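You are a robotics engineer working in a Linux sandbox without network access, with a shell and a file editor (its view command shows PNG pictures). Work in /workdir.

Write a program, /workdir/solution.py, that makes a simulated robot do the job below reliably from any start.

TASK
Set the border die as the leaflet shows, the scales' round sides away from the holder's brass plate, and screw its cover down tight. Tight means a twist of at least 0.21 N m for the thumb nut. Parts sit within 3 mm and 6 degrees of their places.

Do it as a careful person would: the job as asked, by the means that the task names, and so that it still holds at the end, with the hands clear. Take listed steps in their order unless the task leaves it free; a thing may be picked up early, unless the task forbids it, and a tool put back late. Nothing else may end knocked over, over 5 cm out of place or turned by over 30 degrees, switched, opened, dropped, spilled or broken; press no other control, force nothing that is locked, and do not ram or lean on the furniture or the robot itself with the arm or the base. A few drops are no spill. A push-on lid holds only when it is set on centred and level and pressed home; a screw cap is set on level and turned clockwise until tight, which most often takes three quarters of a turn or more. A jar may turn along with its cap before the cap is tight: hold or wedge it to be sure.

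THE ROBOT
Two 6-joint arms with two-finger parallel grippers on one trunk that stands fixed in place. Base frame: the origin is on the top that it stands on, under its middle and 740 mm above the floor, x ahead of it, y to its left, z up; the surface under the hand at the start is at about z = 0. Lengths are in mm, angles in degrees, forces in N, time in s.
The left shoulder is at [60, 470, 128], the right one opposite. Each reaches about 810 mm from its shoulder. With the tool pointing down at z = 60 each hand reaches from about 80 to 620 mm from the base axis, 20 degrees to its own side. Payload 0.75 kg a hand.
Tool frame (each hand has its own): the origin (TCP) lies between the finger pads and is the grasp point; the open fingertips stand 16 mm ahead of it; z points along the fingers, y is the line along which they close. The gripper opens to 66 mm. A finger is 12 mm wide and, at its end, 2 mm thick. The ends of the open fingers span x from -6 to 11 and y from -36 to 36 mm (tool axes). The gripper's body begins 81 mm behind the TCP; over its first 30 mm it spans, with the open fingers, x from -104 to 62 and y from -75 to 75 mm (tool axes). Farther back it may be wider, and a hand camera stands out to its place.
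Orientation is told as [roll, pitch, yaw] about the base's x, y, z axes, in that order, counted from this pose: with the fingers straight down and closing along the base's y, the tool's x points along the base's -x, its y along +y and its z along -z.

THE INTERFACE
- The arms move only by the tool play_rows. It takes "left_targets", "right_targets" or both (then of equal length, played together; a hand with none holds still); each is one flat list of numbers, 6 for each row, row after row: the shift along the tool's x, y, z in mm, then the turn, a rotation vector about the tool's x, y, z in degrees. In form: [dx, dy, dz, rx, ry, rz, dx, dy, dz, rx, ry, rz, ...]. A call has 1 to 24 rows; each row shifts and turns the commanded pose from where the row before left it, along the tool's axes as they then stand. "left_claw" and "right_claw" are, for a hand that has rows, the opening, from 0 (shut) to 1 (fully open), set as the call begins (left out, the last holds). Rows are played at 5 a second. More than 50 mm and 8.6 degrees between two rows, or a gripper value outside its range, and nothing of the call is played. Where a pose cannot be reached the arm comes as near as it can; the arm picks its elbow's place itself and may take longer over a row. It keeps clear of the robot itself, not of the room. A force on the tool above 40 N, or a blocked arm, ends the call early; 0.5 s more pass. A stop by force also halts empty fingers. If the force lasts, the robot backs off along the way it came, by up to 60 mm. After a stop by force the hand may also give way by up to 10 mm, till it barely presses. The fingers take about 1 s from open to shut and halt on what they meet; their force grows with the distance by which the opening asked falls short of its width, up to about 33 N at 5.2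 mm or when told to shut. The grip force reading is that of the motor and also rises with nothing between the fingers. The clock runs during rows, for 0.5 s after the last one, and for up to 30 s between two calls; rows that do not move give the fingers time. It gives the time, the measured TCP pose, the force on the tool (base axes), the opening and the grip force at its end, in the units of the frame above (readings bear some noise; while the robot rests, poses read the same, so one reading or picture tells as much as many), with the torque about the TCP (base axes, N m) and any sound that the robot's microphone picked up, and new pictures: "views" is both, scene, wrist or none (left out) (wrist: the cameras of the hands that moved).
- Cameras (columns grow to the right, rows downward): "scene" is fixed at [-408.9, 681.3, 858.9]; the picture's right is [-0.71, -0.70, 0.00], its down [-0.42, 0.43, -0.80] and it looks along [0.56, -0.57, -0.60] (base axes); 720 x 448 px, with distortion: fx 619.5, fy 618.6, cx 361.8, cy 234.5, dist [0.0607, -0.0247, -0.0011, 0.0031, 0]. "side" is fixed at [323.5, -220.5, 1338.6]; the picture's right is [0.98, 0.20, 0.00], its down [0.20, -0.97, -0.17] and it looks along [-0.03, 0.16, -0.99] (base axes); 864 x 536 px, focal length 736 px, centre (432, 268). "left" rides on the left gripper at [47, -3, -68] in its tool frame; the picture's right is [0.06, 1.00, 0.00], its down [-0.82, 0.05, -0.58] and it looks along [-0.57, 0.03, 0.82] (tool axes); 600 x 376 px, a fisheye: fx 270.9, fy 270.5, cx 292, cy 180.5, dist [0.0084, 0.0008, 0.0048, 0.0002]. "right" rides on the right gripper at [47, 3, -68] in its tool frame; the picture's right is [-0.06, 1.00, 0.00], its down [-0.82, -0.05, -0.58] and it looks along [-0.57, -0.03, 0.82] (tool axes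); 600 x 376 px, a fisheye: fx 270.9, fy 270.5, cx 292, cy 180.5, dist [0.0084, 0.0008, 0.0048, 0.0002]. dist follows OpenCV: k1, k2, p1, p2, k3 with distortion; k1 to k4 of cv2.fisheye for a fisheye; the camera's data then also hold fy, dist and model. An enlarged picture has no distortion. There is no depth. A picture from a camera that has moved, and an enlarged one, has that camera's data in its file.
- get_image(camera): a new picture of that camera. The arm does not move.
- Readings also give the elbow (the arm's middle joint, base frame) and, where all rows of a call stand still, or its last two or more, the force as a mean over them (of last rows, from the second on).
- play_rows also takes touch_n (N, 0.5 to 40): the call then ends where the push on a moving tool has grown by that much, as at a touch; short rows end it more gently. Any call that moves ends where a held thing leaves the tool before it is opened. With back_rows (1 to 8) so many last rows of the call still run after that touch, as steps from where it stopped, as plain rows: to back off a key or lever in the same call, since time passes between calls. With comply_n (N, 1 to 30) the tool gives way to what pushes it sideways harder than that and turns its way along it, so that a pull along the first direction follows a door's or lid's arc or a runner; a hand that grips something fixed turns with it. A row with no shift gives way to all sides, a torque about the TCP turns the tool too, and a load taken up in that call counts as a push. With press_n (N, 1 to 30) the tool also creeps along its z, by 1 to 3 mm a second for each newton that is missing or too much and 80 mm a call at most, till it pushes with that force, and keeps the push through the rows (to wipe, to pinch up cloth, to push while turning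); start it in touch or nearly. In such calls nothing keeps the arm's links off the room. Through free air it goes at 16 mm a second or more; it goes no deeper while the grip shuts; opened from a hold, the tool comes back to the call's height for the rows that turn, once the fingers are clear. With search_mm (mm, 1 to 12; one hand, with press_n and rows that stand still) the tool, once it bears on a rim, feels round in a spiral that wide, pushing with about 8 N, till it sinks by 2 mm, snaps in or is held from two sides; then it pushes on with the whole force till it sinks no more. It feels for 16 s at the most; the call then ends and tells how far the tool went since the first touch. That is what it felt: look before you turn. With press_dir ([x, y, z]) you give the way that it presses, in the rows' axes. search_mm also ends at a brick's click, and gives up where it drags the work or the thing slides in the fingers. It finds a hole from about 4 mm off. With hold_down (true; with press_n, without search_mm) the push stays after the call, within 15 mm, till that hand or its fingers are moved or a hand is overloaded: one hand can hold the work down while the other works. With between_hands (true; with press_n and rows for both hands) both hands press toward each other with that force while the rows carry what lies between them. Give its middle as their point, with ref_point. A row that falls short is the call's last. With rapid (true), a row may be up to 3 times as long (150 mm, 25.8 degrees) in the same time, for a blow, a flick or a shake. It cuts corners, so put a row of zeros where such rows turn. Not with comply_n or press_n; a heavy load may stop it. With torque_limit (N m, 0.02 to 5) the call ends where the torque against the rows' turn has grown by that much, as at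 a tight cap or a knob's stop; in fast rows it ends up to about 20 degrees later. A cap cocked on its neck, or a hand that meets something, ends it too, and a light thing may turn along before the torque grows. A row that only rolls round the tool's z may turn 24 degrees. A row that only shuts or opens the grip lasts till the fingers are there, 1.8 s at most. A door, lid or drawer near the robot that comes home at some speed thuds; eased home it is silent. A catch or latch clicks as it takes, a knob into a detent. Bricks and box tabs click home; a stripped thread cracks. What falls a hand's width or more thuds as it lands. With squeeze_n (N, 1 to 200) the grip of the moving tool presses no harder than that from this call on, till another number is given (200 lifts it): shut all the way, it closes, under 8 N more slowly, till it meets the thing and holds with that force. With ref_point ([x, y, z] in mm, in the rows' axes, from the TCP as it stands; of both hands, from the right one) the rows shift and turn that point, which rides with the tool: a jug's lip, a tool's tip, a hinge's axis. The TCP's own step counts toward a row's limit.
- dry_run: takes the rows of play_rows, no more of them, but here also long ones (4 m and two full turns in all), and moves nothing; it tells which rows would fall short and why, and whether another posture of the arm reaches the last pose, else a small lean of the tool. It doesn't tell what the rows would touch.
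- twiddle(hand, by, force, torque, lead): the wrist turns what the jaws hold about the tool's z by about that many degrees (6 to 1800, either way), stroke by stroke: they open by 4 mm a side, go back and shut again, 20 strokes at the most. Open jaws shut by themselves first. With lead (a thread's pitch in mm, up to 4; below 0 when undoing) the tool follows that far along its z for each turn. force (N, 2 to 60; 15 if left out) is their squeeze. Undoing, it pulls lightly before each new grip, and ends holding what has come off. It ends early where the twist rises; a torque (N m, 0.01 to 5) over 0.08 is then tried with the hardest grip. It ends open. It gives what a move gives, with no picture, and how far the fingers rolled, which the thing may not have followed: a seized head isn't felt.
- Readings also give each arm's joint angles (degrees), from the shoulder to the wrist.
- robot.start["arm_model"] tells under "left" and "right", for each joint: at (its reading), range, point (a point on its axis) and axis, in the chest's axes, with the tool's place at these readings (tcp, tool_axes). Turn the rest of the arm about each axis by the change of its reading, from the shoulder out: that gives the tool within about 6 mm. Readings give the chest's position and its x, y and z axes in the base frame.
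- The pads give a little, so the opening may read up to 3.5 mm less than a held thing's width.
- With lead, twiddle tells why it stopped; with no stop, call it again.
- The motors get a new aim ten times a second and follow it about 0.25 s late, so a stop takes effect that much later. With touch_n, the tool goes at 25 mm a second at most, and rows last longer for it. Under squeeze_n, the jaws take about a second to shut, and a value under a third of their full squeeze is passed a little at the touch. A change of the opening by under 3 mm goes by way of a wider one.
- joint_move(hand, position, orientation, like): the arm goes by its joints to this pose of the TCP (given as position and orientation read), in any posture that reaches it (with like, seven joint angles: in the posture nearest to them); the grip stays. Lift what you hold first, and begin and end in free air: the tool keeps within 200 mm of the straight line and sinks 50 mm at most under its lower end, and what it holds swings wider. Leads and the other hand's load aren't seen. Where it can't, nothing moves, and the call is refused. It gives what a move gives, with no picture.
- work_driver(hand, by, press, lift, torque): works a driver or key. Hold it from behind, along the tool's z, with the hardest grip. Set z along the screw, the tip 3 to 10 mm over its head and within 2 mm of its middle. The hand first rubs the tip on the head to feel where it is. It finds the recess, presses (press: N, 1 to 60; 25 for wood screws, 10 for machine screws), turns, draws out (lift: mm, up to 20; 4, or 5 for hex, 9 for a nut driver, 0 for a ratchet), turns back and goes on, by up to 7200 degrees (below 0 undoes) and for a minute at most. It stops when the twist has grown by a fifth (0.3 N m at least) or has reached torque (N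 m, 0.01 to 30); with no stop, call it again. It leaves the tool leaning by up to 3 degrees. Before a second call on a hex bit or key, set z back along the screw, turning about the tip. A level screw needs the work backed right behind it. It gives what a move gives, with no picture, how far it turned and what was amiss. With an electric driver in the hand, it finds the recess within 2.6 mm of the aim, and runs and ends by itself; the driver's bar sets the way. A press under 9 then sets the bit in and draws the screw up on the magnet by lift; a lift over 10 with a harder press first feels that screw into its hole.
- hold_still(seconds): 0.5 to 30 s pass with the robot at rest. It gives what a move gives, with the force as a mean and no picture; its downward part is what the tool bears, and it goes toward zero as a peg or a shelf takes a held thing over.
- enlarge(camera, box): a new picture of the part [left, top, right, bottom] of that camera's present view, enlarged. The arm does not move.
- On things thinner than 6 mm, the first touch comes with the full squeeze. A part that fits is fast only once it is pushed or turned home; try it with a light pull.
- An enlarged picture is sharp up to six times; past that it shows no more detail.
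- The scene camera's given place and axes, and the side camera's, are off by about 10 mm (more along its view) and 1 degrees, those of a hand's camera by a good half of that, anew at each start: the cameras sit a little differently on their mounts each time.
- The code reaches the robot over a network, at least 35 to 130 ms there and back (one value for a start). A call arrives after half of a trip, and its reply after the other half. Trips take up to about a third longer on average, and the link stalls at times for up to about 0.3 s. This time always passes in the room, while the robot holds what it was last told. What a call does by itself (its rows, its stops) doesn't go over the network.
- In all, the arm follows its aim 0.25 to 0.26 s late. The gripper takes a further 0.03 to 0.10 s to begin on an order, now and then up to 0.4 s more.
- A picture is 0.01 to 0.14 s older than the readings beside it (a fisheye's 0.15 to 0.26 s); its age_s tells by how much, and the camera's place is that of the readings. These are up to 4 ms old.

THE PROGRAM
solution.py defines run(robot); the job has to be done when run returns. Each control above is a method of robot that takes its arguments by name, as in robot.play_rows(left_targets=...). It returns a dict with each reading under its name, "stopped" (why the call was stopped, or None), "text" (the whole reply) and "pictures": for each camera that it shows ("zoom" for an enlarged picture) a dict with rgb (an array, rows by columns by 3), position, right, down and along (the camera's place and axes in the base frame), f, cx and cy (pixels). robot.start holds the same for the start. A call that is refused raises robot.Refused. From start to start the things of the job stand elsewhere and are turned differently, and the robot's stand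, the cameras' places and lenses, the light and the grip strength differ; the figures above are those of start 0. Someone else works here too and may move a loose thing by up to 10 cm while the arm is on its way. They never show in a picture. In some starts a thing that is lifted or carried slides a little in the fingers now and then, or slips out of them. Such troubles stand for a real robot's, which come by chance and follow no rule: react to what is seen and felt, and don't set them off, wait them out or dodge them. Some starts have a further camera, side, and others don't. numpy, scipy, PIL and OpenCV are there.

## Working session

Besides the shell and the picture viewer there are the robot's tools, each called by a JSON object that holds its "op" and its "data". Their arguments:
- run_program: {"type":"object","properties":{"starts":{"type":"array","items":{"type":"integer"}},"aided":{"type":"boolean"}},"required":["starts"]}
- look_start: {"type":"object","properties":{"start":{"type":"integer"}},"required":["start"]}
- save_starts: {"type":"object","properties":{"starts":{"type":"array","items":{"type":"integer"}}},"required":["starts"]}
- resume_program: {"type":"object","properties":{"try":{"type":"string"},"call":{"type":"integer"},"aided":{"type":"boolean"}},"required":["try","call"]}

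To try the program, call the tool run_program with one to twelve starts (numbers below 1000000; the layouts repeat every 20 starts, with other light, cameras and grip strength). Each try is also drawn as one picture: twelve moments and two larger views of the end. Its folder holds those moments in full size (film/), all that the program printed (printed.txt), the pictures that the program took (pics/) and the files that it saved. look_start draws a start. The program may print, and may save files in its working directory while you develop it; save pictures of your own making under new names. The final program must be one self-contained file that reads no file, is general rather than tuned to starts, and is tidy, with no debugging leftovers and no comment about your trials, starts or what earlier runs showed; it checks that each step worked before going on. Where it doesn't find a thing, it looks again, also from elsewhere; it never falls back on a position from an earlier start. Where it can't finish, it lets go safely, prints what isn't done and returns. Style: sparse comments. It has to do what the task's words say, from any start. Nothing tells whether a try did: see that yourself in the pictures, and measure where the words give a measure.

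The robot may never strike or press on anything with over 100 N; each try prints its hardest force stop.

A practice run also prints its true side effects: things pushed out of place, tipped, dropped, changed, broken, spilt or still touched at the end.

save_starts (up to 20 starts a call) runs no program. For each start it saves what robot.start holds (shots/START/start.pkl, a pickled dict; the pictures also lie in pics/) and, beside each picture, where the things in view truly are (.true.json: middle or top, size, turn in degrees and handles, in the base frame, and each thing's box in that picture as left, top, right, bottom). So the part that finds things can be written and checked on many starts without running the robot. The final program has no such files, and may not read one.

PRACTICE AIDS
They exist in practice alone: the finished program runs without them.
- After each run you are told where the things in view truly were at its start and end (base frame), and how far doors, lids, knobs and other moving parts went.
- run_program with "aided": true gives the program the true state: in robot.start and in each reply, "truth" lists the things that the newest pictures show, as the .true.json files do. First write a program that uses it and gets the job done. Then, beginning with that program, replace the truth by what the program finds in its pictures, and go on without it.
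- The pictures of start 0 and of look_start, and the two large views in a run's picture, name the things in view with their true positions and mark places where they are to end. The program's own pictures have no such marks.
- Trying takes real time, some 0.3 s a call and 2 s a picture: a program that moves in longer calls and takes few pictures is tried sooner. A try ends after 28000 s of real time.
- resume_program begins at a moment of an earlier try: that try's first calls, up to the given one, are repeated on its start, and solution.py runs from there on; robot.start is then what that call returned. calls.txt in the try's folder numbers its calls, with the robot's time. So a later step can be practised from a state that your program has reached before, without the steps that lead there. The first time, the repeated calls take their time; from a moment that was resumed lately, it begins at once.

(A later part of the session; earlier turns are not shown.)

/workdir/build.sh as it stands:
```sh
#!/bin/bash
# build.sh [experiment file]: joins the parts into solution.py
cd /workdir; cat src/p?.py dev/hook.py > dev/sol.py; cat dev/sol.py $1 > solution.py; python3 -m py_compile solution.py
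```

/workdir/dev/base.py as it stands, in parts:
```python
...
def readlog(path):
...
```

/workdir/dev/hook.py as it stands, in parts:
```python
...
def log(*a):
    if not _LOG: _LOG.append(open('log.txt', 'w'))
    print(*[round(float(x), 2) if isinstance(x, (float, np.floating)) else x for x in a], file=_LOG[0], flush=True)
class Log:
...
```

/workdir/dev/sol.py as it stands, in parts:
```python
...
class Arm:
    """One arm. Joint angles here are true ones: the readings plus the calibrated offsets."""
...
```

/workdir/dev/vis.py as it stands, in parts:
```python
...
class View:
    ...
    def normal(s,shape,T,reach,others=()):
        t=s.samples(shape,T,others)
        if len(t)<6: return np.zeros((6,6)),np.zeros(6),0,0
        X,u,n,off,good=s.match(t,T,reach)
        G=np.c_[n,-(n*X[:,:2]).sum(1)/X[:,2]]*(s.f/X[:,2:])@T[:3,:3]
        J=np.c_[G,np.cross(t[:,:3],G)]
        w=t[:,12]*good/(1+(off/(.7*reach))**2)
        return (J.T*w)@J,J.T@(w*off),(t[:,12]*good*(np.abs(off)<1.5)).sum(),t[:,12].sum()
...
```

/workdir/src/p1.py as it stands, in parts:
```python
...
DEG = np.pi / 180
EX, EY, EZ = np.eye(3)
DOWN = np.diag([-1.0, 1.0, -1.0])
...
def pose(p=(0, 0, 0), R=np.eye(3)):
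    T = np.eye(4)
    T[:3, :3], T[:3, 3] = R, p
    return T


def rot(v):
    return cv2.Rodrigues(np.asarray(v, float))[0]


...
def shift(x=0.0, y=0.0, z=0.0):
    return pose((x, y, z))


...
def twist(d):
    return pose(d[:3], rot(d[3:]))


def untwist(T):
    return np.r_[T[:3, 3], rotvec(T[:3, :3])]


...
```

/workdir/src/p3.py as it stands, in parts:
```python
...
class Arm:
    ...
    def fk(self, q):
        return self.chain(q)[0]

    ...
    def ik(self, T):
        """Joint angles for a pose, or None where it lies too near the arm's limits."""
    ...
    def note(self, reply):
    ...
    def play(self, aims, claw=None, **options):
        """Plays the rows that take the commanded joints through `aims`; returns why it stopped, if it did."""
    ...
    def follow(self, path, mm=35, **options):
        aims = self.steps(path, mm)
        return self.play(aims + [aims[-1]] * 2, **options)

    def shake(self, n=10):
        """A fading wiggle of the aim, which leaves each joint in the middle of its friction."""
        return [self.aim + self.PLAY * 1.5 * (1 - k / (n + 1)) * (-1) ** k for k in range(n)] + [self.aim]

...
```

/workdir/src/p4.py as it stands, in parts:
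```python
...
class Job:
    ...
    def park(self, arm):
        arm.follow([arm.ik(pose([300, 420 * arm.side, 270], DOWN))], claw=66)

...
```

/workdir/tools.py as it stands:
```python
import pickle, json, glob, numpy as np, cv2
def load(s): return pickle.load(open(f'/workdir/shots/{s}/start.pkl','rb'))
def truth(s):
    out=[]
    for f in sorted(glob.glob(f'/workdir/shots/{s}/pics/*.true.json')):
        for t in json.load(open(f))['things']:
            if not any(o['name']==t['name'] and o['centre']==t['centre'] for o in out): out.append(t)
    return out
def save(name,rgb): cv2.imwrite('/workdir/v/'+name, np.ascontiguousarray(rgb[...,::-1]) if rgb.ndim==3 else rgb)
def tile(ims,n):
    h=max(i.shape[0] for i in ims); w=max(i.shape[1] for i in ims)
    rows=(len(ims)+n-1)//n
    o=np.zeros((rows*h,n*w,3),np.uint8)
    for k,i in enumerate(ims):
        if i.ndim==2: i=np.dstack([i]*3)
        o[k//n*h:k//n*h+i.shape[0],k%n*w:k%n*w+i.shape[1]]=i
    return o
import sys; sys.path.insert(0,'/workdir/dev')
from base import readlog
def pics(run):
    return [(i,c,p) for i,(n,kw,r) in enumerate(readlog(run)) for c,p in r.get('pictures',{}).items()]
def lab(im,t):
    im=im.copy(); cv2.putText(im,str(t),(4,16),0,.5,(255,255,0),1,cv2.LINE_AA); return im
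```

View /workdir/v/s.png

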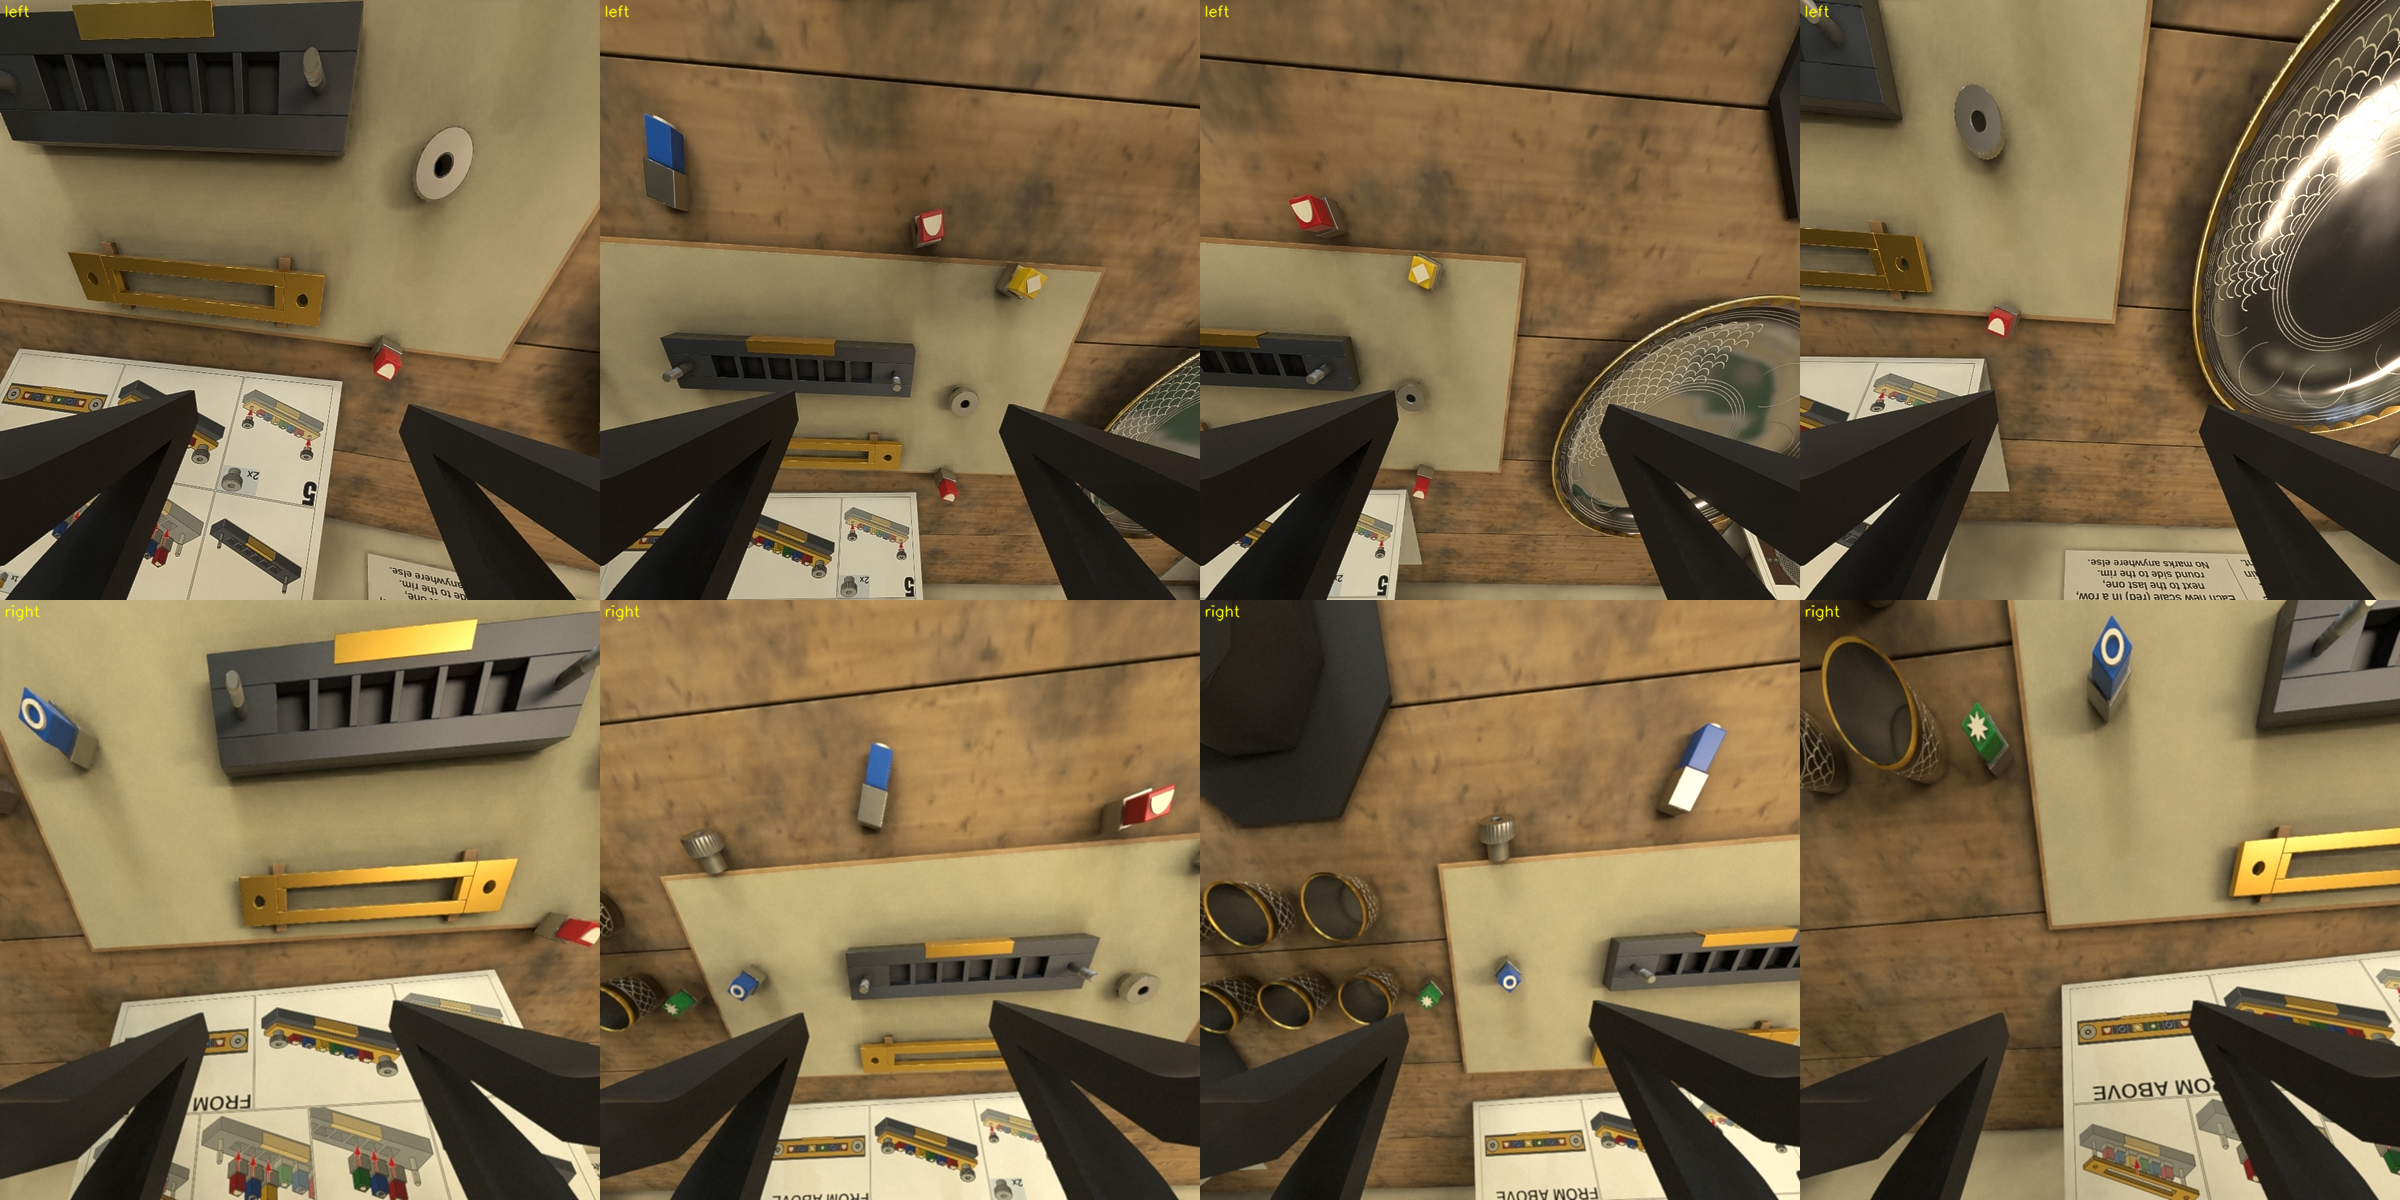

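```bash
cd /workdir; cat > dev/x2.py <<'E'
def run(robot):
    robot=Log(robot); job=Job(robot); a=job.arms[0]
    job.park(job.arms[1])
    log(robot.dry_run(left_targets=[0,0,10,0,0,0])['text'][:600])
    log(robot.dry_run(left_targets=[0,-400,10,0,0,0])['text'][:600])
    T0=pose([295,30,130],rot(EZ*np.pi/2)@DOWN); q0=a.ik(T0)
    a.follow([q0]); a.play(a.shake()); log('sag before sync',(a.read-a.aim)/DEG)
    r=robot.joint_move(hand='left',position=[295,30,130],orientation=[0,0,90]); a.note(r); a.aim=q0
    a.play(a.shake()); sag=a.read-a.aim; log('sag after sync',sag/DEG)
    edge=np.array([-sag-a.PLAY*.8,-sag+a.PLAY*.8]); J=np.arange(6)
    rng=np.random.default_rng(0)
    tol=np.array([.01,.02,.015,.02,.03,.1])*DEG
    for k in range(16):
        mm=[30,3,1,.5][k%4]
        T=a.pose@twist(np.r_[rng.normal(size=3)*mm,rng.normal(size=3)*min(mm,3)*.3*DEG]) if k%4 else T0@shift(*rng.normal(size=3)*20)
        g=a.ik(T); log('move',mm)
        for it in range(5):
            before=a.read; e=g-before; go=abs(e)>tol
            if not go.any(): break
            s=(e>0).astype(int); mid=edge.mean(0)
            aim=np.where(go,g+edge[s,J],before+mid)
            n=int(norm(a.fk(aim)[:3,3]-a.fk(a.aim)[:3,3])/25)+1
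            a.play([a.aim+(aim-a.aim)*(i+1)/n for i in range(n)]+[aim]*3+[np.where(go,g,before)+mid])
            moved=(a.read-before)*np.sign(e)
            new=aim-a.read
            new=np.where(moved<.25*abs(e),new+np.sign(e)*a.PLAY*.05,new)
            edge[s[go],J[go]]=new[go]
            log('   want',e/DEG,'err',(g-a.read)/DEG,untwist(inv(T)@a.pose)[:3],'edge',new/DEG*go)
    b=a.read; a.note(robot.hold_still(seconds=5)); log('creep',(a.read-b)/DEG)
E
./build.sh dev/x2.py
```

```text
(no output)
```

{"op": "run_program", "data": {"starts": [4]}}

```text
start 4: the program ran to its end; ended at 148 s after 88 calls; force stops 0; side effects: none; picture: runs/007_start4/film.png
truly, at the start (base frame, mm): red scale die middle [211.0, -77.0, 35.0], turned 126.0 degrees; blue ring die middle [351.0, 136.0, 35.0], turned -7.0 degrees; green star die middle [436.0, -185.0, 35.0], turned 121.0 degrees; yellow diamond die middle [214.0, 217.0, 35.0], turned 103.0 degrees; blue ring die middle [328.0, -188.0, 35.0], turned 164.0 degrees; red scale die middle [241.0, 171.0, 35.0], turned 68.0 degrees; slotted cover middle [402.0, 30.0, 25.0], turned -90.0 degrees; thumb nut middle [355.0, 210.0, 25.0], turned -145.0 degrees; thumb nut middle [454.0, -258.0, 13.0], turned 102.0 degrees; die holder middle [294.0, 30.0, 42.0], turned -90.0 degrees; cream work board middle [320.0, 30.0, 10.0], turned -90.0 degrees; tumbler middle [306.0, -413.0, 29.0], turned -90.0 degrees; tumbler middle [306.0, -332.0, 29.0], turned -90.0 degrees; border die leaflet middle [575.0, 73.0, 133.0], turned -93.0 degrees; tumbler middle [306.0, -494.0, 29.0], turned -90.0 degrees; tumbler middle [225.0, -413.0, 29.0], turned -90.0 degrees
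truly, at the end (base frame, mm): red scale die middle [211.0, -77.0, 35.0], turned 126.0 degrees; blue ring die middle [351.0, 136.0, 35.0], turned -7.0 degrees; green star die middle [436.0, -185.0, 35.0], turned 121.0 degrees; yellow diamond die middle [214.0, 217.0, 35.0], turned 103.0 degrees; blue ring die middle [328.0, -188.0, 35.0], turned 164.0 degrees; red scale die middle [241.0, 171.0, 35.0], turned 68.0 degrees; slotted cover middle [402.0, 30.0, 25.0], turned -90.0 degrees; thumb nut middle [355.0, 210.0, 25.0], turned -145.0 degrees; thumb nut middle [454.0, -258.0, 13.0], turned 102.0 degrees; die holder middle [294.0, 30.0, 42.0], turned -90.0 degrees; cream work board middle [320.0, 30.0, 10.0], turned -90.0 degrees; tumbler middle [306.0, -413.0, 29.0], turned -90.0 degrees; tumbler middle [225.0, -413.0, 29.0], turned -90.0 degrees; tumbler middle [306.0, -494.0, 29.0], turned -90.0 degrees; tumbler middle [306.0, -332.0, 29.0], turned -90.0 degrees; tumbler middle [225.0, -494.0, 29.0], turned -90.0 degrees
```

```bash
cd /workdir; cat runs/007*/log.txt | sed 's/  */ /g'
```

```text
every row is in reach
left hand would fall short: row 1 (row 1: the arm is stretched; short by 360.0 mm and 0.0 degrees; no clear posture reaches the last pose from here)
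sag before sync [ 0.1 0.39 0.21 -0.28 -0.29 0.02]
sag after sync [ 0.08 1.2 0.69 0.18 -0.32 -0.03]
move 30
 want [-0.21 -0.08 -0.1 -0.18 -1.38 -0.1 ] err [ 0.08 -0.12 0.59 0.22 -0.24 -0.14] [ 0.69 -2.06 -2.01] edge [-0.27 -2.17 -0.74 -0.12 -0.2 -0. ]
 want [ 0.08 -0.12 0.59 0.22 -0.24 -0.14] err [ 0.04 -0.06 0.47 -0.01 -0.19 -0.06] [ 0.99 -0.86 -1.91] edge [ 0.24 -2.23 0.46 -0.03 -0.4 -0.35]
 want [ 0.04 -0.06 0.47 -0.01 -0.19 -0.06] err [ 0. 0.01 -0.19 -0.05 0.26 -0.09] [0.19 0.04 0.89] edge [ 0.24 -2.22 0.27 -0. -0.14 -0. ]
 want [ 0. 0.01 -0.19 -0.05 0.26 -0.09] err [ 0.01 0.03 -0.16 -0.08 -0.14 -0.08] [-0.91 0.74 0.59] edge [ 0. -0. -0.94 -0.21 0.46 -0. ]
 want [ 0.01 0.03 -0.16 -0.08 -0.14 -0.08] err [ 0.03 -0.14 0.11 0.23 -0.18 -0.1 ] [-0.71 -0.86 0.69] edge [ 0. -0.54 -0.83 0.02 -0.34 -0. ]
move 3
 want [ 0.11 -0.75 1.48 -0.65 -2.03 0.84] err [ 0.11 0.21 -0.22 -0.04 -0.07 0.34] [-1.4 -0.22 -0.69] edge [ 0.37 -2.01 0.05 -0.03 -0.41 0.7 ]
 want [ 0.11 0.21 -0.22 -0.04 -0.07 0.34] err [-0.07 -0.16 0.27 -0.03 -0.2 -0.44] [0.69 0.42 0.01] edge [ 0.31 -0.71 -0.56 -0.06 -0.63 0.26]
 want [-0.07 -0.16 0.27 -0.03 -0.2 -0.44] err [-0.06 0.05 -0.22 0.01 0.22 0.06] [0.08 0.53 0.71] edge [-0.35 -1.96 -0.18 -0.05 -0.41 -0.29]
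 want [-0.06 0.05 -0.22 0.01 0.22 0.06] err [-0.05 0.05 -0.17 0.11 -0.45 -0.03] [-2.03 1.09 0.47] edge [-0.41 -0.61 -0.77 0. 0.01 -0. ]
 want [-0.05 0.05 -0.17 0.11 -0.45 -0.03] err [-0.04 -0.1 0.23 0.14 0.09 -0.04] [ 1.11 -0.68 -0.36] edge [-0.47 -0.71 -0.54 0.12 -0.32 -0. ]
move 1
 want [-0.37 0.11 -0.18 0.6 0.45 -0.09] err [ 0.2 0.1 -0.16 -0.11 -0.16 -0.01] [-1.72 -0.62 -0.05] edge [-0.28 -0.55 -0.74 0.01 -0.15 0. ]
 want [ 0.2 0.1 -0.16 -0.11 -0.16 -0.01] err [ 0.09 0.09 -0.11 -0.11 0.02 -0.02] [-0.52 -0.2 -0.24] edge [ 0.4 -0.41 -0.85 -0.18 -0.3 -0. ]
 want [ 0.09 0.09 -0.11 -0.11 0.02 -0.02] err [-0.31 -0.12 -0.08 0.15 0.34 0.04] [1.73 1.56 1.46] edge [ 0.09 -0.53 -0.93 -0.02 0. 0. ]
 want [-0.31 -0.12 -0.08 0.15 0.34 0.04] err [-0.14 -0.01 0.07 0.01 0.34 0.03] [ 1.87 0.34 -0.32] edge [-0.41 -1.97 -0.86 0.02 0.22 -0. ]
 want [-0.14 -0.01 0.07 0.01 0.34 0.03] err [ 0.05 -0.06 -0.04 0.11 -0.11 0.01] [-0.93 -0.5 0.76] edge [-0.36 -0. -0.21 0. 0.1 -0. ]
move 0.5
 want [-0.05 -0.18 0.27 0.02 -0.26 -0.04] err [-0.01 -0.08 0.16 -0.03 0.06 -0.09] [ 0.88 -0.22 -0.13] edge [-0.37 -2.04 -0.05 -0. -0.23 -0. ]
 want [-0.01 -0.08 0.16 -0.03 0.06 -0.09] err [-0.07 0.23 -0.21 0.07 -0.28 -0.25] [-1.44 1.12 -0.97] edge [-0.45 -1.81 -0.26 0.05 -0.18 -0. ]
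 want [-0.07 0.23 -0.21 0.07 -0.28 -0.25] err [ 0.09 0.14 -0.17 0.02 0.08 -0.1 ] [-0.71 -0.56 -0.34] edge [-0.37 -0.39 -1.06 0.04 -0.15 -0.39]
 want [ 0.09 0.14 -0.17 0.02 0.08 -0.1 ] err [ 0.1 0.02 -0.06 -0.03 -0.04 -0.07] [-0.72 -0.55 0.16] edge [ 0.21 -0.38 -1.12 -0. -0.22 -0. ]
 want [ 0.1 0.02 -0.06 -0.03 -0.04 -0.07] err [ 0.06 0.04 0.08 0.06 0.08 -0.03] [ 0.2 -0.94 -0.72] edge [ 0.28 -0. -1.04 0.1 -0.07 -0. ]
move 30
 want [ 0.67 7.09 -13.59 0.57 7.58 -0.62] err [-0.08 0.08 -0.27 0.27 0.11 0.11] [-0.63 0.1 0.67] edge [ 0.2 -0.29 -1.32 0.31 -0.11 -0.28]
 want [-0.08 0.08 -0.27 0.27 0.11 0.11] err [ 0.02 -0.46 0.6 -0.27 -0.27 -0.17] [1.37 0.1 1.17] edge [-0.35 -0.76 -0.72 0.05 -0.38 0.09]
 want [ 0.02 -0.46 0.6 -0.27 -0.27 -0.17] err [ 0.09 -0.44 0.33 -0.36 0.15 0.1 ] [ 1.67 -0.4 2.37] edge [ 0.3 -2.3 0.06 -0.27 0.08 -0.18]
 want [ 0.09 -0.44 0.33 -0.36 0.15 0.1 ] err [ 0. -0.03 -0.15 0.26 0.32 0.09] [ 0.07 -1.1 1.07] edge [ 0.3 -2.34 -0.08 -0. -0.04 -0. ]
 want [ 0. -0.03 -0.15 0.26 0.32 0.09] err [ 0.03 0.31 -0.2 -0.06 0.42 0.13] [ 0.67 -0.4 -1.83] edge [ 0. -2.02 -0.96 -0.01 0.4 0. ]
move 3
 want [-0.04 1.36 -2.84 0.54 2.23 -0.23] err [-0.06 0.26 0.27 0.3 -0.81 -0.27] [-1.88 0.56 -3.84] edge [-0.43 -0.49 -0.69 0.28 -0.41 -0.46]
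 want [-0.06 0.26 0.27 0.3 -0.81 -0.27] err [-0.04 -0.08 -0.27 -0.19 -0.08 0.26] [-0.59 1.48 2.17] edge [-0.47 -0.58 -0.35 0.1 -0.01 -0.21]
 want [-0.04 -0.08 -0.27 -0.19 -0.08 0.26] err [ 0.1 -0.11 0.1 -0.03 0.13 0. ] [ 0.3 -1.1 0.54] edge [-0.37 -2.19 -0.6 -0.03 0.12 0.09]
 want [ 0.1 -0.11 0.1 -0.03 0.13 0. ] err [-0.2 0.01 -0.07 0.06 0.22 0. ] [1.22 1.2 0.27] edge [ 0.1 -2.18 -0.42 0.03 -0.18 -0. ]
 want [-0.2 0.01 -0.07 0.06 0.22 0. ] err [-0.16 0. -0.06 0.02 0.08 -0.06] [0.72 1.2 0.27] edge [-0.55 -0. -0.69 0.11 -0.1 -0. ]
move 1
 want [-0.03 -0.36 0.61 -0.11 -0.38 -0.14] err [ 0.06 -0.05 0.54 -0.07 -0.49 -0.05] [ 0.01 -0.36 -2.35] edge [-0.48 -2.23 0.16 -0.04 -0.38 -0.26]
 want [ 0.06 -0.05 0.54 -0.07 -0.49 -0.05] err [ 0.06 0.02 0.06 -0.09 0.36 -0.05] [ 1.2 -0.89 -0.55] edge [ 0.18 -2.2 0.22 -0.14 -0.02 -0. ]
 want [ 0.06 0.02 0.06 -0.09 0.36 -0.05] err [ 0.01 -0.05 -0.13 0.02 0.01 -0.09] [-0.49 0.01 1.15] edge [ 0.19 -0.63 0.09 -0.11 -0.09 -0. ]
 want [ 0.01 -0.05 -0.13 0.02 0.01 -0.09] err [ 0.02 0.3 -0.35 -0.08 0.28 -0.08] [-0.19 0.23 -0.94] edge [ 0.23 -1.9 -1.09 0.04 0. -0. ]
 want [ 0.02 0.3 -0.35 -0.08 0.28 -0.08] err [ 0.02 0.05 0.04 -0.08 0.14 -0.09] [ 0.61 -0.18 -0.64] edge [ 0.26 -0.58 -1.05 -0.2 0.05 -0. ]
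move 0.5
 want [ 0.09 -0.01 0.1 -0.29 -0.03 -0.14] err [ 0.09 0.03 -0.51 0.04 0.15 -0.04] [-1.59 -0.23 2.4 ] edge [ 0.37 -0. -0.42 -0.16 0. -0.3 ]
 want [ 0.09 0.03 -0.51 0.04 0.15 -0.04] err [-0.17 -0.03 -0.36 0.04 0.06 0. ] [-0.27 1.76 2.21] edge [ 0.2 -0.61 -1.41 0.09 0.11 -0. ]
 want [-0.17 -0.03 -0.36 0.04 0.06 0. ] err [ 0.08 -0.05 0.61 -0.09 0.17 -0.05] [ 2.22 -1.65 -2.79] edge [-0.41 -2. -0.8 -0. 0.3 -0. ]
 want [ 0.08 -0.05 0.61 -0.09 0.17 -0.05] err [ 0.04 0.03 0.15 0.17 -0.32 -0.09] [-0.98 -0.52 -1. ] edge [ 0.23 -1.97 -0.28 0.01 -0.03 -0. ]
 want [ 0.04 0.03 0.15 0.17 -0.32 -0.09] err [ 0.02 0.1 0.03 0.02 -0.02 -0.11] [-0.07 -0.23 -1.1 ] edge [ 0.25 -0.46 -0.25 0.02 -0.03 -0. ]
move 30
 want [ 2.7 -4.02 7.71 -0.23 -3.47 3.2 ] err [-0.23 -0.13 -0.01 -0.09 0.09 0.07] [1.28 2.07 1.21] edge [ 0.02 -2.1 -0.26 -0.09 0.06 0.16]
 want [-0.23 -0.13 -0.01 -0.09 0.09 0.07] err [ 0.04 -0.12 -0.18 0.05 0.43 0.04] [ 0.48 -0.83 2.01] edge [-0.37 -2.27 -0. -0.04 0.42 -0. ]
 want [ 0.04 -0.12 -0.18 0.05 0.43 0.04] err [ 0.05 0.2 -0.16 -0.05 -0.18 0.05] [-1.22 0.27 -0.99] edge [ 0.08 -2.07 -0.99 -0.02 0.25 -0. ]
 want [ 0.05 0.2 -0.16 -0.05 -0.18 0.05] err [ 0.04 0.12 -0.1 -0.05 -0.14 0.05] [-0.92 0.17 -0.49] edge [ 0.15 -0.35 -1.1 -0.1 -0.1 -0. ]
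 want [ 0.04 0.12 -0.1 -0.05 -0.14 0.05] err [ 0. -0.14 -0.12 -0.01 -0.18 0. ] [-1.02 0.47 1.91] edge [ 0.15 -0.49 -1.26 -0.11 -0.3 -0. ]
move 3
 want [ 0.78 -1.99 4.55 -0.99 -4.31 0.58] err [ 0.06 -0.01 0.23 -0.02 0. -0.18] [ 0.69 -0.83 -1.13] edge [ 0.21 -2.08 -0.02 -0.12 -0.3 -0.02]
 want [ 0.06 -0.01 0.23 -0.02 0. -0.18] err [ 0.03 0.04 0.09 -0.03 -0.13 -0. ] [-0.11 -0.11 -0.86] edge [ 0.23 -0. 0.07 -0. -0. -0.3 ]
 want [ 0.03 0.04 0.09 -0.03 -0.13 -0. ] err [-0.05 -0.21 0.22 0.14 -0.36 0.01] [-0.43 0.13 0.73] edge [ 0.19 -0.7 0.33 0.02 -0.68 -0. ]
 want [-0.05 -0.21 0.22 0.14 -0.36 0.01] err [-0.02 -0.19 0.24 0.01 -0.13 0.05] [ 0.48 -0.09 0.45] edge [-0.38 -2.32 0.61 -0.01 -0.81 -0. ]
 want [-0.02 -0.19 0.24 0.01 -0.13 0.05] err [ 0.15 0.43 -0.89 0.01 0.38 0.11] [-2.63 -0.26 0.81] edge [-0.24 -1.89 -0.28 0. -0.43 -0. ]
move 1
 want [-0.22 -0.19 0.44 0.41 -0.2 -0.4 ] err [-0.13 0.05 -0.09 0.13 0.19 -0.09] [0.6 0.52 0.03] edge [-0.37 -1.84 -0.37 0.12 -0.24 -0.39]
 want [-0.13 0.05 -0.09 0.13 0.19 -0.09] err [ 0.04 0.04 0.14 -0.14 -0.15 -0.07] [ 0.12 0.11 -1.07] edge [-0.33 -0.61 -1.12 -0.02 0.09 -0. ]
 want [ 0.04 0.04 0.14 -0.14 -0.15 -0.07] err [ 0.04 0.07 -0.19 0.04 0.23 -0.1 ] [-0.21 -0.47 0.33] edge [ 0.25 -0.49 -0.55 0.06 -0.02 -0. ]
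 want [ 0.04 0.07 -0.19 0.04 0.23 -0.1 ] err [ 0.02 0.07 -0.12 0.08 -0.15 -0.02] [-1.1 0.04 0.01] edge [ 0.26 -0.37 -1.23 0.07 -0.06 -0. ]
 want [ 0.02 0.07 -0.12 0.08 -0.15 -0.02] err [ 0.01 -0.17 0.48 -0.18 0.04 -0. ] [ 2.11 -0.41 -0.93] edge [ 0.27 -0.54 -0.76 -0.11 0.02 -0. ]
move 0.5
 want [-0.04 0.27 -0.52 -0.01 0.44 -0.3 ] err [-0. -0.03 -0.03 -0.08 -0.11 0.05] [-0.35 0.49 0.43] edge [-0.34 -0.57 -0.79 -0. -0.17 -0.34]
 want [-0. -0.03 -0.03 -0.08 -0.11 0.05] err [-0.01 -0.01 0.01 -0.08 -0.17 0.04] [-0.34 0.59 0.03] edge [-0. -1.85 -0.78 -0.03 -0.17 -0. ]
 want [-0.01 -0.01 0.01 -0.08 -0.17 0.04] err [-0.03 -0.03 0.08 -0.03 -0.09 0.02] [ 0.16 0.28 -0.15] edge [-0.38 -0. -0. -0.05 -0.25 -0. ]
 want [-0.03 -0.03 0.08 -0.03 -0.09 0.02] err [-0.01 0.08 -0.07 0.21 0.4 -0. ] [ 0.75 -1.03 -0.32] edge [-0.39 -1.78 -0.63 0.15 0.15 -0. ]
 want [-0.01 0.08 -0.07 0.21 0.4 -0. ] err [ 0.02 -0.13 0.13 -0.07 0.05 0.07] [ 0.65 -0.22 0.46] edge [-0.37 -0.7 -0.64 -0.18 -0.12 -0. ]
move 30
 want [-3.15 -5.03 4.75 0.34 1.66 -2.5 ] err [ 0.05 -0.06 0.6 0.22 -0.31 -0.17] [ 0.62 -1.68 -2.63] edge [-0.32 -1.83 -0.03 0.04 -0.43 -0.51]
 want [ 0.05 -0.06 0.6 0.22 -0.31 -0.17] err [-0.1 -0.03 0.03 0.18 0.09 0.18] [0.52 0.02 0.07] edge [ 0.17 -1.86 0. 0.23 0.24 -0.33]
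 want [-0.1 -0.03 0.03 0.18 0.09 0.18] err [ 0.01 0.06 -0.22 -0.23 0.16 0.13] [0.02 0.82 0.67] edge [-0.32 -1.8 -0.22 0. -0.25 0.11]
 want [ 0.01 0.06 -0.22 -0.23 0.16 0.13] err [-0.01 0.12 -0.26 -0.26 -0.22 -0.08] [-1.18 1.72 0.37] edge [-0. -0.54 -0.95 -0.12 -0.47 0.04]
 want [-0.01 0.12 -0.26 -0.26 -0.22 -0.08] err [-0.01 0.04 -0.11 -0.04 -0.06 -0.11] [-0.48 0.52 0.27] edge [-0. -0.5 -1.06 -0.16 0.18 -0. ]
move 3
 want [-0.05 1.25 -1.67 1.78 1.31 -0.84] err [-0.06 0.23 -0.24 0.04 0.31 -0.17] [ 0.25 0.27 -0.69] edge [-0.39 -0.27 -1.29 0.05 -0.15 -0.5 ]
 want [-0.06 0.23 -0.24 0.04 0.31 -0.17] err [-0.03 0.05 -0.01 0.01 0.12 -0.04] [ 0.45 0.05 -0.4 ] edge [-0.42 -0.22 -1.3 0.05 -0.03 -0.54]
 want [-0.03 0.05 -0.01 0.01 0.12 -0.04] err [-0.02 0.01 -0.11 0.16 -0.22 -0.06] [-1.25 0.24 0.51] edge [-0.44 -0.21 -0. 0. -0.25 -0. ]
 want [-0.02 0.01 -0.11 0.16 -0.22 -0.06] err [ 0.05 -0.1 0.61 -0.05 -0.03 -0.06] [ 1.93 -1.29 -2.35] edge [-0.39 -0. -0.69 0. 0.14 -0. ]
 want [ 0.05 -0.1 0.61 -0.05 -0.03 -0.06] err [-0.02 -0.02 0.1 0.14 0.05 -0.05] [ 0.34 -0.55 -0.32] edge [ 0.15 -1.82 -0.12 -0.02 0.19 -0. ]
move 1
 want [-0.1 0.59 -0.6 0.25 0.39 -0.4 ] err [-0.05 -0.38 0.08 0.07 -0.03 0.26] [ 0.3 -0.07 2.86] edge [-0.44 -0.59 -0.61 0.07 -0.28 -0.28]
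 want [-0.05 -0.38 0.08 0.07 -0.03 0.26] err [-0.03 0.07 -0.09 0. 0.01 -0.01] [-0.2 0.36 -0.13] edge [-0.46 -1.75 -0.21 0.07 0.2 0.02]
 want [-0.03 0.07 -0.09 0. 0.01 -0.01] err [ 0.1 -0.05 0.08 -0.12 -0.23 0.02] [-0.61 -0.14 -0.05] edge [-0.36 -0.64 -0.53 -0. -0. -0. ]
 want [ 0.1 -0.05 0.08 -0.12 -0.23 0.02] err [ 0.08 -0.01 0.05 -0.08 -0.11 -0.01] [-0.31 -0.24 -0.25] edge [ 0.25 -1.76 -0.16 -0.1 0.09 -0. ]
 want [ 0.08 -0.01 0.05 -0.08 -0.11 -0.01] err [ 0. -0.05 0.07 0.24 -0.25 -0.02] [-0.92 -0.44 0.04] edge [ 0.25 -0. -0.05 0.13 -0.17 -0. ]
move 0.5
 want [ 0.08 -0.03 0.06 0.06 0.06 0.24] err [ 0.04 0.07 -0.21 -0. 0.55 0.12] [ 0.79 -0.83 0.5 ] edge [ 0.29 -1.69 -0.26 0.07 0.28 0.14]
 want [ 0.04 0.07 -0.21 -0. 0.55 0.12] err [-0.2 0.02 -0.14 -0.02 -0.27 -0.15] [-0.48 2.28 0.64] edge [ 0.09 -0.62 -0.67 0. 0.02 -0. ]
 want [-0.2 0.02 -0.14 -0.02 -0.27 -0.15] err [-0.16 -0.03 0.19 0. 0.04 0. ] [ 1.39 0.81 -0.64] edge [-0.54 -0. -0.49 0.14 -0.14 -0.28]
 want [-0.16 -0.03 0.19 0. 0.04 0. ] err [ 0.13 0.01 0.12 0.01 -0.16 -0.01] [-0.63 -0.97 -0.69] edge [-0.41 -1.69 -0.14 0. -0.14 -0. ]
 want [ 0.13 0.01 0.12 0.01 -0.16 -0.01] err [ 0.14 0.1 -0.4 0.01 0.27 0.01] [-1.21 -0.84 1.22] edge [ 0.25 -0. -0.54 0. 0.13 -0. ]
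creep [ 0.02 0.02 -0.12 0. 0.11 0.02]
```

```bash
cd /workdir; cat > t11.py <<'E'
import sys; sys.path.insert(0,'dev')
from sol import *
from tools import *
L=list(readlog('runs/007_start4'))
class R: start=L[0][2]
a=Arm(R,'left')
for n,kw,r in L[8:24]:
    a.note(r)
    print(r['t'],np.array(r['left_joint angles'])[a.JOINTS],a.read/DEG-np.array(r['left_joint angles'])[a.JOINTS],r['left_position'],r['left_orientation'])
print(L[-1][2]['text'][:900])
E
python3 t11.py
```

```text
13.8 [ 61.6  30.9  66.   -0.1  82.8 151.8] [ 0.07  0.01 -0.02 -0.1   0.04  0.05] [299.7, 26.8, 119.2] [-0.3, 0.1, 90.2]
15.6 [ 61.7  30.8  66.1   0.   82.8 151.8] [ 0.01  0.05  0.01  0.02 -0.02 -0.03] [298.5, 26.5, 119.1] [-0.1, 0.2, 90.1]
17.2 [ 61.7  30.7  66.8   0.1  82.3 151.8] [ 0.05  0.08 -0.04 -0.03  0.03 -0.01] [297.6, 27.3, 116.3] [0.0, 0.1, 90.1]
18.8 [ 61.7  30.7  66.8   0.1  82.7 151.8] [ 0.04  0.06 -0.06  0.    0.03 -0.02] [296.9, 28.4, 116.6] [0.2, -0.2, 90.1]
20.4 [ 61.7  30.9  66.5  -0.2  82.8 151.8] [ 0.02  0.03 -0.03 -0.01 -0.02 -0.  ] [298.5, 28.2, 116.5] [-0.1, -0.3, 90.1]
22.0 [ 61.8  29.9  68.2  -0.8  80.8 152.4] [-0.09  0.07 -0.03 -0.02  0.02 -0.1 ] [300.3, 29.3, 116.1] [-1.2, 0.5, 90.5]
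23.6 [ 61.9  30.3  67.8  -0.8  80.9 153.1] [-0.01  0.05 -0.12 -0.04  0.05 -0.02] [299.7, 27.2, 115.4] [-1.2, 0.5, 91.1]
25.4 [ 61.9  30.1  68.2  -0.9  80.5 152.6] [-0.02  0.03 -0.03  0.03  0.02 -0.02] [299.6, 27.8, 114.7] [-1.3, 0.6, 90.6]
27.0 [ 61.9  30.1  68.1  -1.   81.2 152.7] [-0.03  0.03  0.02  0.03 -0.   -0.03] [299.0, 29.9, 114.9] [-1.1, 0.0, 90.7]
28.9 [ 61.9  30.2  67.8  -1.   80.6 152.7] [-0.03  0.08 -0.08 -0.    0.05 -0.02] [300.8, 26.8, 115.8] [-1.5, 0.7, 90.7]
30.4 [ 61.3  30.2  67.7  -0.3  81.2 152.7] [ 0.01  0.08  0.    0.01  0.06 -0.09] [302.0, 29.8, 115.8] [-0.6, 0.5, 91.3]
32.1 [ 61.4  30.3  67.7  -0.3  81.  152.6] [ 0.01 -0.01 -0.06  0.01  0.08  0.01] [301.6, 28.6, 116.0] [-0.7, 0.7, 91.2]
33.7 [ 61.8  30.5  67.6  -0.6  80.8 152.6] [ 0.01  0.01  0.01  0.05 -0.04 -0.05] [299.9, 26.3, 114.3] [-1.0, 0.7, 90.7]
35.3 [ 61.6  30.4  67.4  -0.4  80.8 152.6] [ 0.04 -0.01  0.06 -0.01 -0.04 -0.03] [301.1, 26.2, 116.1] [-1.0, 1.0, 90.9]
36.9 [ 61.4  30.4  67.6  -0.5  81.3 152.6] [ 0.05  0.05 -0.03 -0.01 -0.09 -0.02] [301.9, 29.0, 115.0] [-0.8, 0.4, 91.1]
38.5 [ 61.4  30.3  67.7  -0.5  80.9 152.6] [ 0.01  0.05 -0.01  0.03 -0.01  0.04] [302.4, 28.5, 115.3] [-0.9, 0.7, 91.2]
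t: 148.4
left_position: [285.2, 36.2, 130.6]
left_orientation: [2.3, -0.6, 89.5]
left_force: [-0.5, 1.2, -0.4]
left_mean force: [-0.53, 1.42, -0.92]
left_torque: [-0.04, -0.04, -0.02]
left_width: 66.1
left_gripper_force: 0.0
left_joint angles: [61.9, 28.7, 0.0, 67.5, 1.8, 85.4, 151.2]
left_elbow: [153.0, 297.2, 362.9]
right_position: [299.1, -420.0, 269.8]
right_orientation: [0.1, -0.3, -0.1]
right_force: [0.2, -0.7, -0.2]
right_mean force: [-0.08, 0.03, 0.04]
right_torque: [0.0, -0.04, -0.01]
right_width: 66.1
right_gripper_force: 0.1
right_joint angles: [11.8, -21.4, 0.0, 103.6, 0.0, 97.5, 11.9]
right_elbow: [7.1, -480.9, 428.9]
chest position: [0.0, 0.0, 128.1]
chest axes: [[1.0, 0.0, 0.0], [0.0, 1.0, 0.0], [0.0, 0.0, 1.0]]
```

```bash
cd /workdir; cat > dev/x2.py <<'E'
def run(robot):
    robot=Log(robot); job=Job(robot); a=job.arms[0]
    job.park(job.arms[1])
    T0=pose([295,30,130],rot(EZ*np.pi/2)@DOWN); q0=a.ik(T0)
    a.follow([q0])
    r=robot.joint_move(hand='left',position=[295,30,130],orientation=[0,0,90]); a.note(r); a.aim=q0
    a.play(a.shake()); a.sag=a.read-a.aim; log('sag after sync',a.sag/DEG)
    rng=np.random.default_rng(0)
    def wig(c,n,amp,hold=1,end=0): return [c+a.PLAY*(amp+(end-amp)*k/n)*(-1)**k for k in range(n) for _ in range(hold)]+[c]*2
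    for name,f in (('a',lambda c:wig(c,10,1.5)),('b',lambda c:wig(c,20,1.5)),('c',lambda c:wig(c,20,1.2,1,.6)),('d',lambda c:wig(c,10,1.2,2,.3)),('e',lambda c:wig(c,20,2.5))):
        E=[]
        for k in range(4):
            T=T0@shift(*rng.normal(size=3)*8); g=a.ik(T); a.follow([g]); row=[]
            for it in range(3):
                a.play(f(g-a.sag)); a.sag=a.sag+(a.read-g)*(.5 if it==0 else .8)
                row.append(np.r_[untwist(inv(T)@a.pose)[:3],norm(a.read-g)/DEG])
            E.append(row)
        E=np.array(E); log(name,np.sqrt((E**2).mean(0)).ravel())
    c=a.aim
    for it in range(6): a.play([c]*3); log('still',(a.read-c)/DEG)
    for j in (2,4):
        out=[]
        for d in list(np.arange(1,9))+list(np.arange(7,-9,-1)):
            x=c+np.eye(6)[j]*d*a.PLAY[j]*.2; a.play([x]); out.append((d*a.PLAY[j]*.2/DEG,(a.read-c)[j]/DEG))
        log(j,np.array(out).T)
E
./build.sh dev/x2.py
```

```text
(no output)
```

{"op": "run_program", "data": {"starts": [4]}}

```text
start 4: the program crashed; ended at 246 s after 70 calls; force stops 0; side effects: none; picture: runs/008_start4/film.png
truly, at the start (base frame, mm): red scale die middle [211.0, -77.0, 35.0], turned 126.0 degrees; blue ring die middle [351.0, 136.0, 35.0], turned -7.0 degrees; green star die middle [436.0, -185.0, 35.0], turned 121.0 degrees; yellow diamond die middle [214.0, 217.0, 35.0], turned 103.0 degrees; blue ring die middle [328.0, -188.0, 35.0], turned 164.0 degrees; red scale die middle [241.0, 171.0, 35.0], turned 68.0 degrees; slotted cover middle [402.0, 30.0, 25.0], turned -90.0 degrees; thumb nut middle [355.0, 210.0, 25.0], turned -145.0 degrees; thumb nut middle [454.0, -258.0, 13.0], turned 102.0 degrees; die holder middle [294.0, 30.0, 42.0], turned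 -90.0 degrees; cream work board middle [320.0, 30.0, 10.0], turned -90.0 degrees; tumbler middle [306.0, -413.0, 29.0], turned -90.0 degrees; tumbler middle [306.0, -332.0, 29.0], turned -90.0 degrees; border die leaflet middle [575.0, 73.0, 133.0], turned -93.0 degrees; tumbler middle [306.0, -494.0, 29.0], turned -90.0 degrees; tumbler middle [225.0, -413.0, 29.0], turned -90.0 degrees
truly, at the end (base frame, mm): red scale die middle [211.0, -77.0, 35.0], turned 126.0 degrees; blue ring die middle [351.0, 136.0, 35.0], turned -7.0 degrees; green star die middle [436.0, -185.0, 35.0], turned 121.0 degrees; yellow diamond die middle [214.0, 217.0, 35.0], turned 103.0 degrees; blue ring die middle [328.0, -188.0, 35.0], turned 164.0 degrees; red scale die middle [241.0, 171.0, 35.0], turned 68.0 degrees; slotted cover middle [402.0, 30.0, 25.0], turned -90.0 degrees; thumb nut middle [355.0, 210.0, 25.0], turned -145.0 degrees; thumb nut middle [454.0, -258.0, 13.0], turned 102.0 degrees; die holder middle [294.0, 30.0, 42.0], turned -90.0 degrees; cream work board middle [320.0, 30.0, 10.0], turned -90.0 degrees; tumbler middle [306.0, -413.0, 29.0], turned -90.0 degrees; tumbler middle [225.0, -413.0, 29.0], turned -90.0 degrees; tumbler middle [306.0, -494.0, 29.0], turned -90.0 degrees; tumbler middle [306.0, -332.0, 29.0], turned -90.0 degrees; tumbler middle [225.0, -494.0, 29.0], turned -90.0 degrees
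Traceback (most recent call last):
  File "solution.py", line 655, in run
    a.play(f(g-a.sag)); a.sag=a.sag+(a.read-g)*(.5 if it==0 else .8)
    ~~~~~~^^^^^^^^^^^^
  File "solution.py", line 461, in play
    self.note(self.robot.play_rows(**call))
              ~~~~~~~~~~~~~~~~~~~~^^^^^^^^
  File "solution.py", line 631, in f
    r = getattr(s.r, n)(**kw); s.n += 1; s.put(n, kw, r)
Refused: row 2 steps farther than a row can; nothing moved
```

```bash
cd /workdir; cat runs/008*/log.txt | sed 's/  */ /g'
```

```text
sag after sync [-0.11 1.07 0.83 0.08 0.08 -0.1 ]
a [1.25 1.48 1.62 0.61 0.79 0.89 1.59 0.43 1.34 0.78 1.18 0.45]
b [1.37 0.9 1.75 0.37 0.2 0.84 1.72 0.32 1.01 0.45 2.11 0.34]
c [1.26 1.67 2.44 0.53 0.37 0.98 1.4 0.23 1.59 0.74 0.82 0.49]
d [0.57 0.85 1.29 0.56 1.15 0.59 1.74 0.47 1.42 0.95 1.69 0.57]
```

```bash
cd /workdir; cat > dev/x2.py <<'E'
def run(robot):
    robot=Log(robot); job=Job(robot); a=job.arms[0]
    job.park(job.arms[1])
    T0=pose([295,30,130],rot(EZ*np.pi/2)@DOWN); q0=a.ik(T0)
    a.follow([q0])
    r=robot.joint_move(hand='left',position=[295,30,130],orientation=[0,0,90]); a.note(r); a.aim=q0
    a.play(a.shake()); a.sag=a.read-a.aim; log('sag after sync',a.sag/DEG)
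    c=a.aim
    for it in range(8): a.play([c]*3); log('still',(a.read-c)/DEG)
    for it in range(4): a.note(robot.hold_still(seconds=2)); log('hold',(a.read-c)/DEG)
    for j in (1,2,4):
        out=[]
        for d in list(np.arange(1,9))+list(np.arange(7,-9,-1)):
            x=c+np.eye(6)[j]*d*a.PLAY[j]*.2; a.play([x]); out.append((d*a.PLAY[j]*.2/DEG,*((a.read-c)[[1,2,4]]/DEG)))
        log(j,np.array(out).T); a.play([c])
    up=a.ik(shift(z=25)@T0)
    for it in range(8):
        a.play([c+(up-c)*t for t in (.5,1,1,.8,.6,.4,.2,.1,0,0)]); log('updown',(a.read-c)/DEG,a.pose[:3,3])
E
./build.sh dev/x2.py
```

```text
(no output)
```

{"op": "run_program", "data": {"starts": [4]}}

```text
start 4: the program ran to its end; ended at 111 s after 99 calls; force stops 0; side effects: none; picture: runs/009_start4/film.png
truly, at the start (base frame, mm): red scale die middle [211.0, -77.0, 35.0], turned 126.0 degrees; blue ring die middle [351.0, 136.0, 35.0], turned -7.0 degrees; green star die middle [436.0, -185.0, 35.0], turned 121.0 degrees; yellow diamond die middle [214.0, 217.0, 35.0], turned 103.0 degrees; blue ring die middle [328.0, -188.0, 35.0], turned 164.0 degrees; red scale die middle [241.0, 171.0, 35.0], turned 68.0 degrees; slotted cover middle [402.0, 30.0, 25.0], turned -90.0 degrees; thumb nut middle [355.0, 210.0, 25.0], turned -145.0 degrees; thumb nut middle [454.0, -258.0, 13.0], turned 102.0 degrees; die holder middle [294.0, 30.0, 42.0], turned -90.0 degrees; cream work board middle [320.0, 30.0, 10.0], turned -90.0 degrees; tumbler middle [306.0, -413.0, 29.0], turned -90.0 degrees; tumbler middle [306.0, -332.0, 29.0], turned -90.0 degrees; border die leaflet middle [575.0, 73.0, 133.0], turned -93.0 degrees; tumbler middle [306.0, -494.0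, 29.0], turned -90.0 degrees; tumbler middle [225.0, -413.0, 29.0], turned -90.0 degrees
truly, at the end (base frame, mm): red scale die middle [211.0, -77.0, 35.0], turned 126.0 degrees; blue ring die middle [351.0, 136.0, 35.0], turned -7.0 degrees; green star die middle [436.0, -185.0, 35.0], turned 121.0 degrees; yellow diamond die middle [214.0, 217.0, 35.0], turned 103.0 degrees; blue ring die middle [328.0, -188.0, 35.0], turned 164.0 degrees; red scale die middle [241.0, 171.0, 35.0], turned 68.0 degrees; slotted cover middle [402.0, 30.0, 25.0], turned -90.0 degrees; thumb nut middle [355.0, 210.0, 25.0], turned -145.0 degrees; thumb nut middle [454.0, -258.0, 13.0], turned 102.0 degrees; die holder middle [294.0, 30.0, 42.0], turned -90.0 degrees; cream work board middle [320.0, 30.0, 10.0], turned -90.0 degrees; tumbler middle [306.0, -413.0, 29.0], turned -90.0 degrees; tumbler middle [225.0, -413.0, 29.0], turned -90.0 degrees; tumbler middle [306.0, -494.0, 29.0], turned -90.0 degrees; tumbler middle [306.0, -332.0, 29.0], turned -90.0 degrees; tumbler middle [225.0, -494.0, 29.0], turned -90.0 degrees
```

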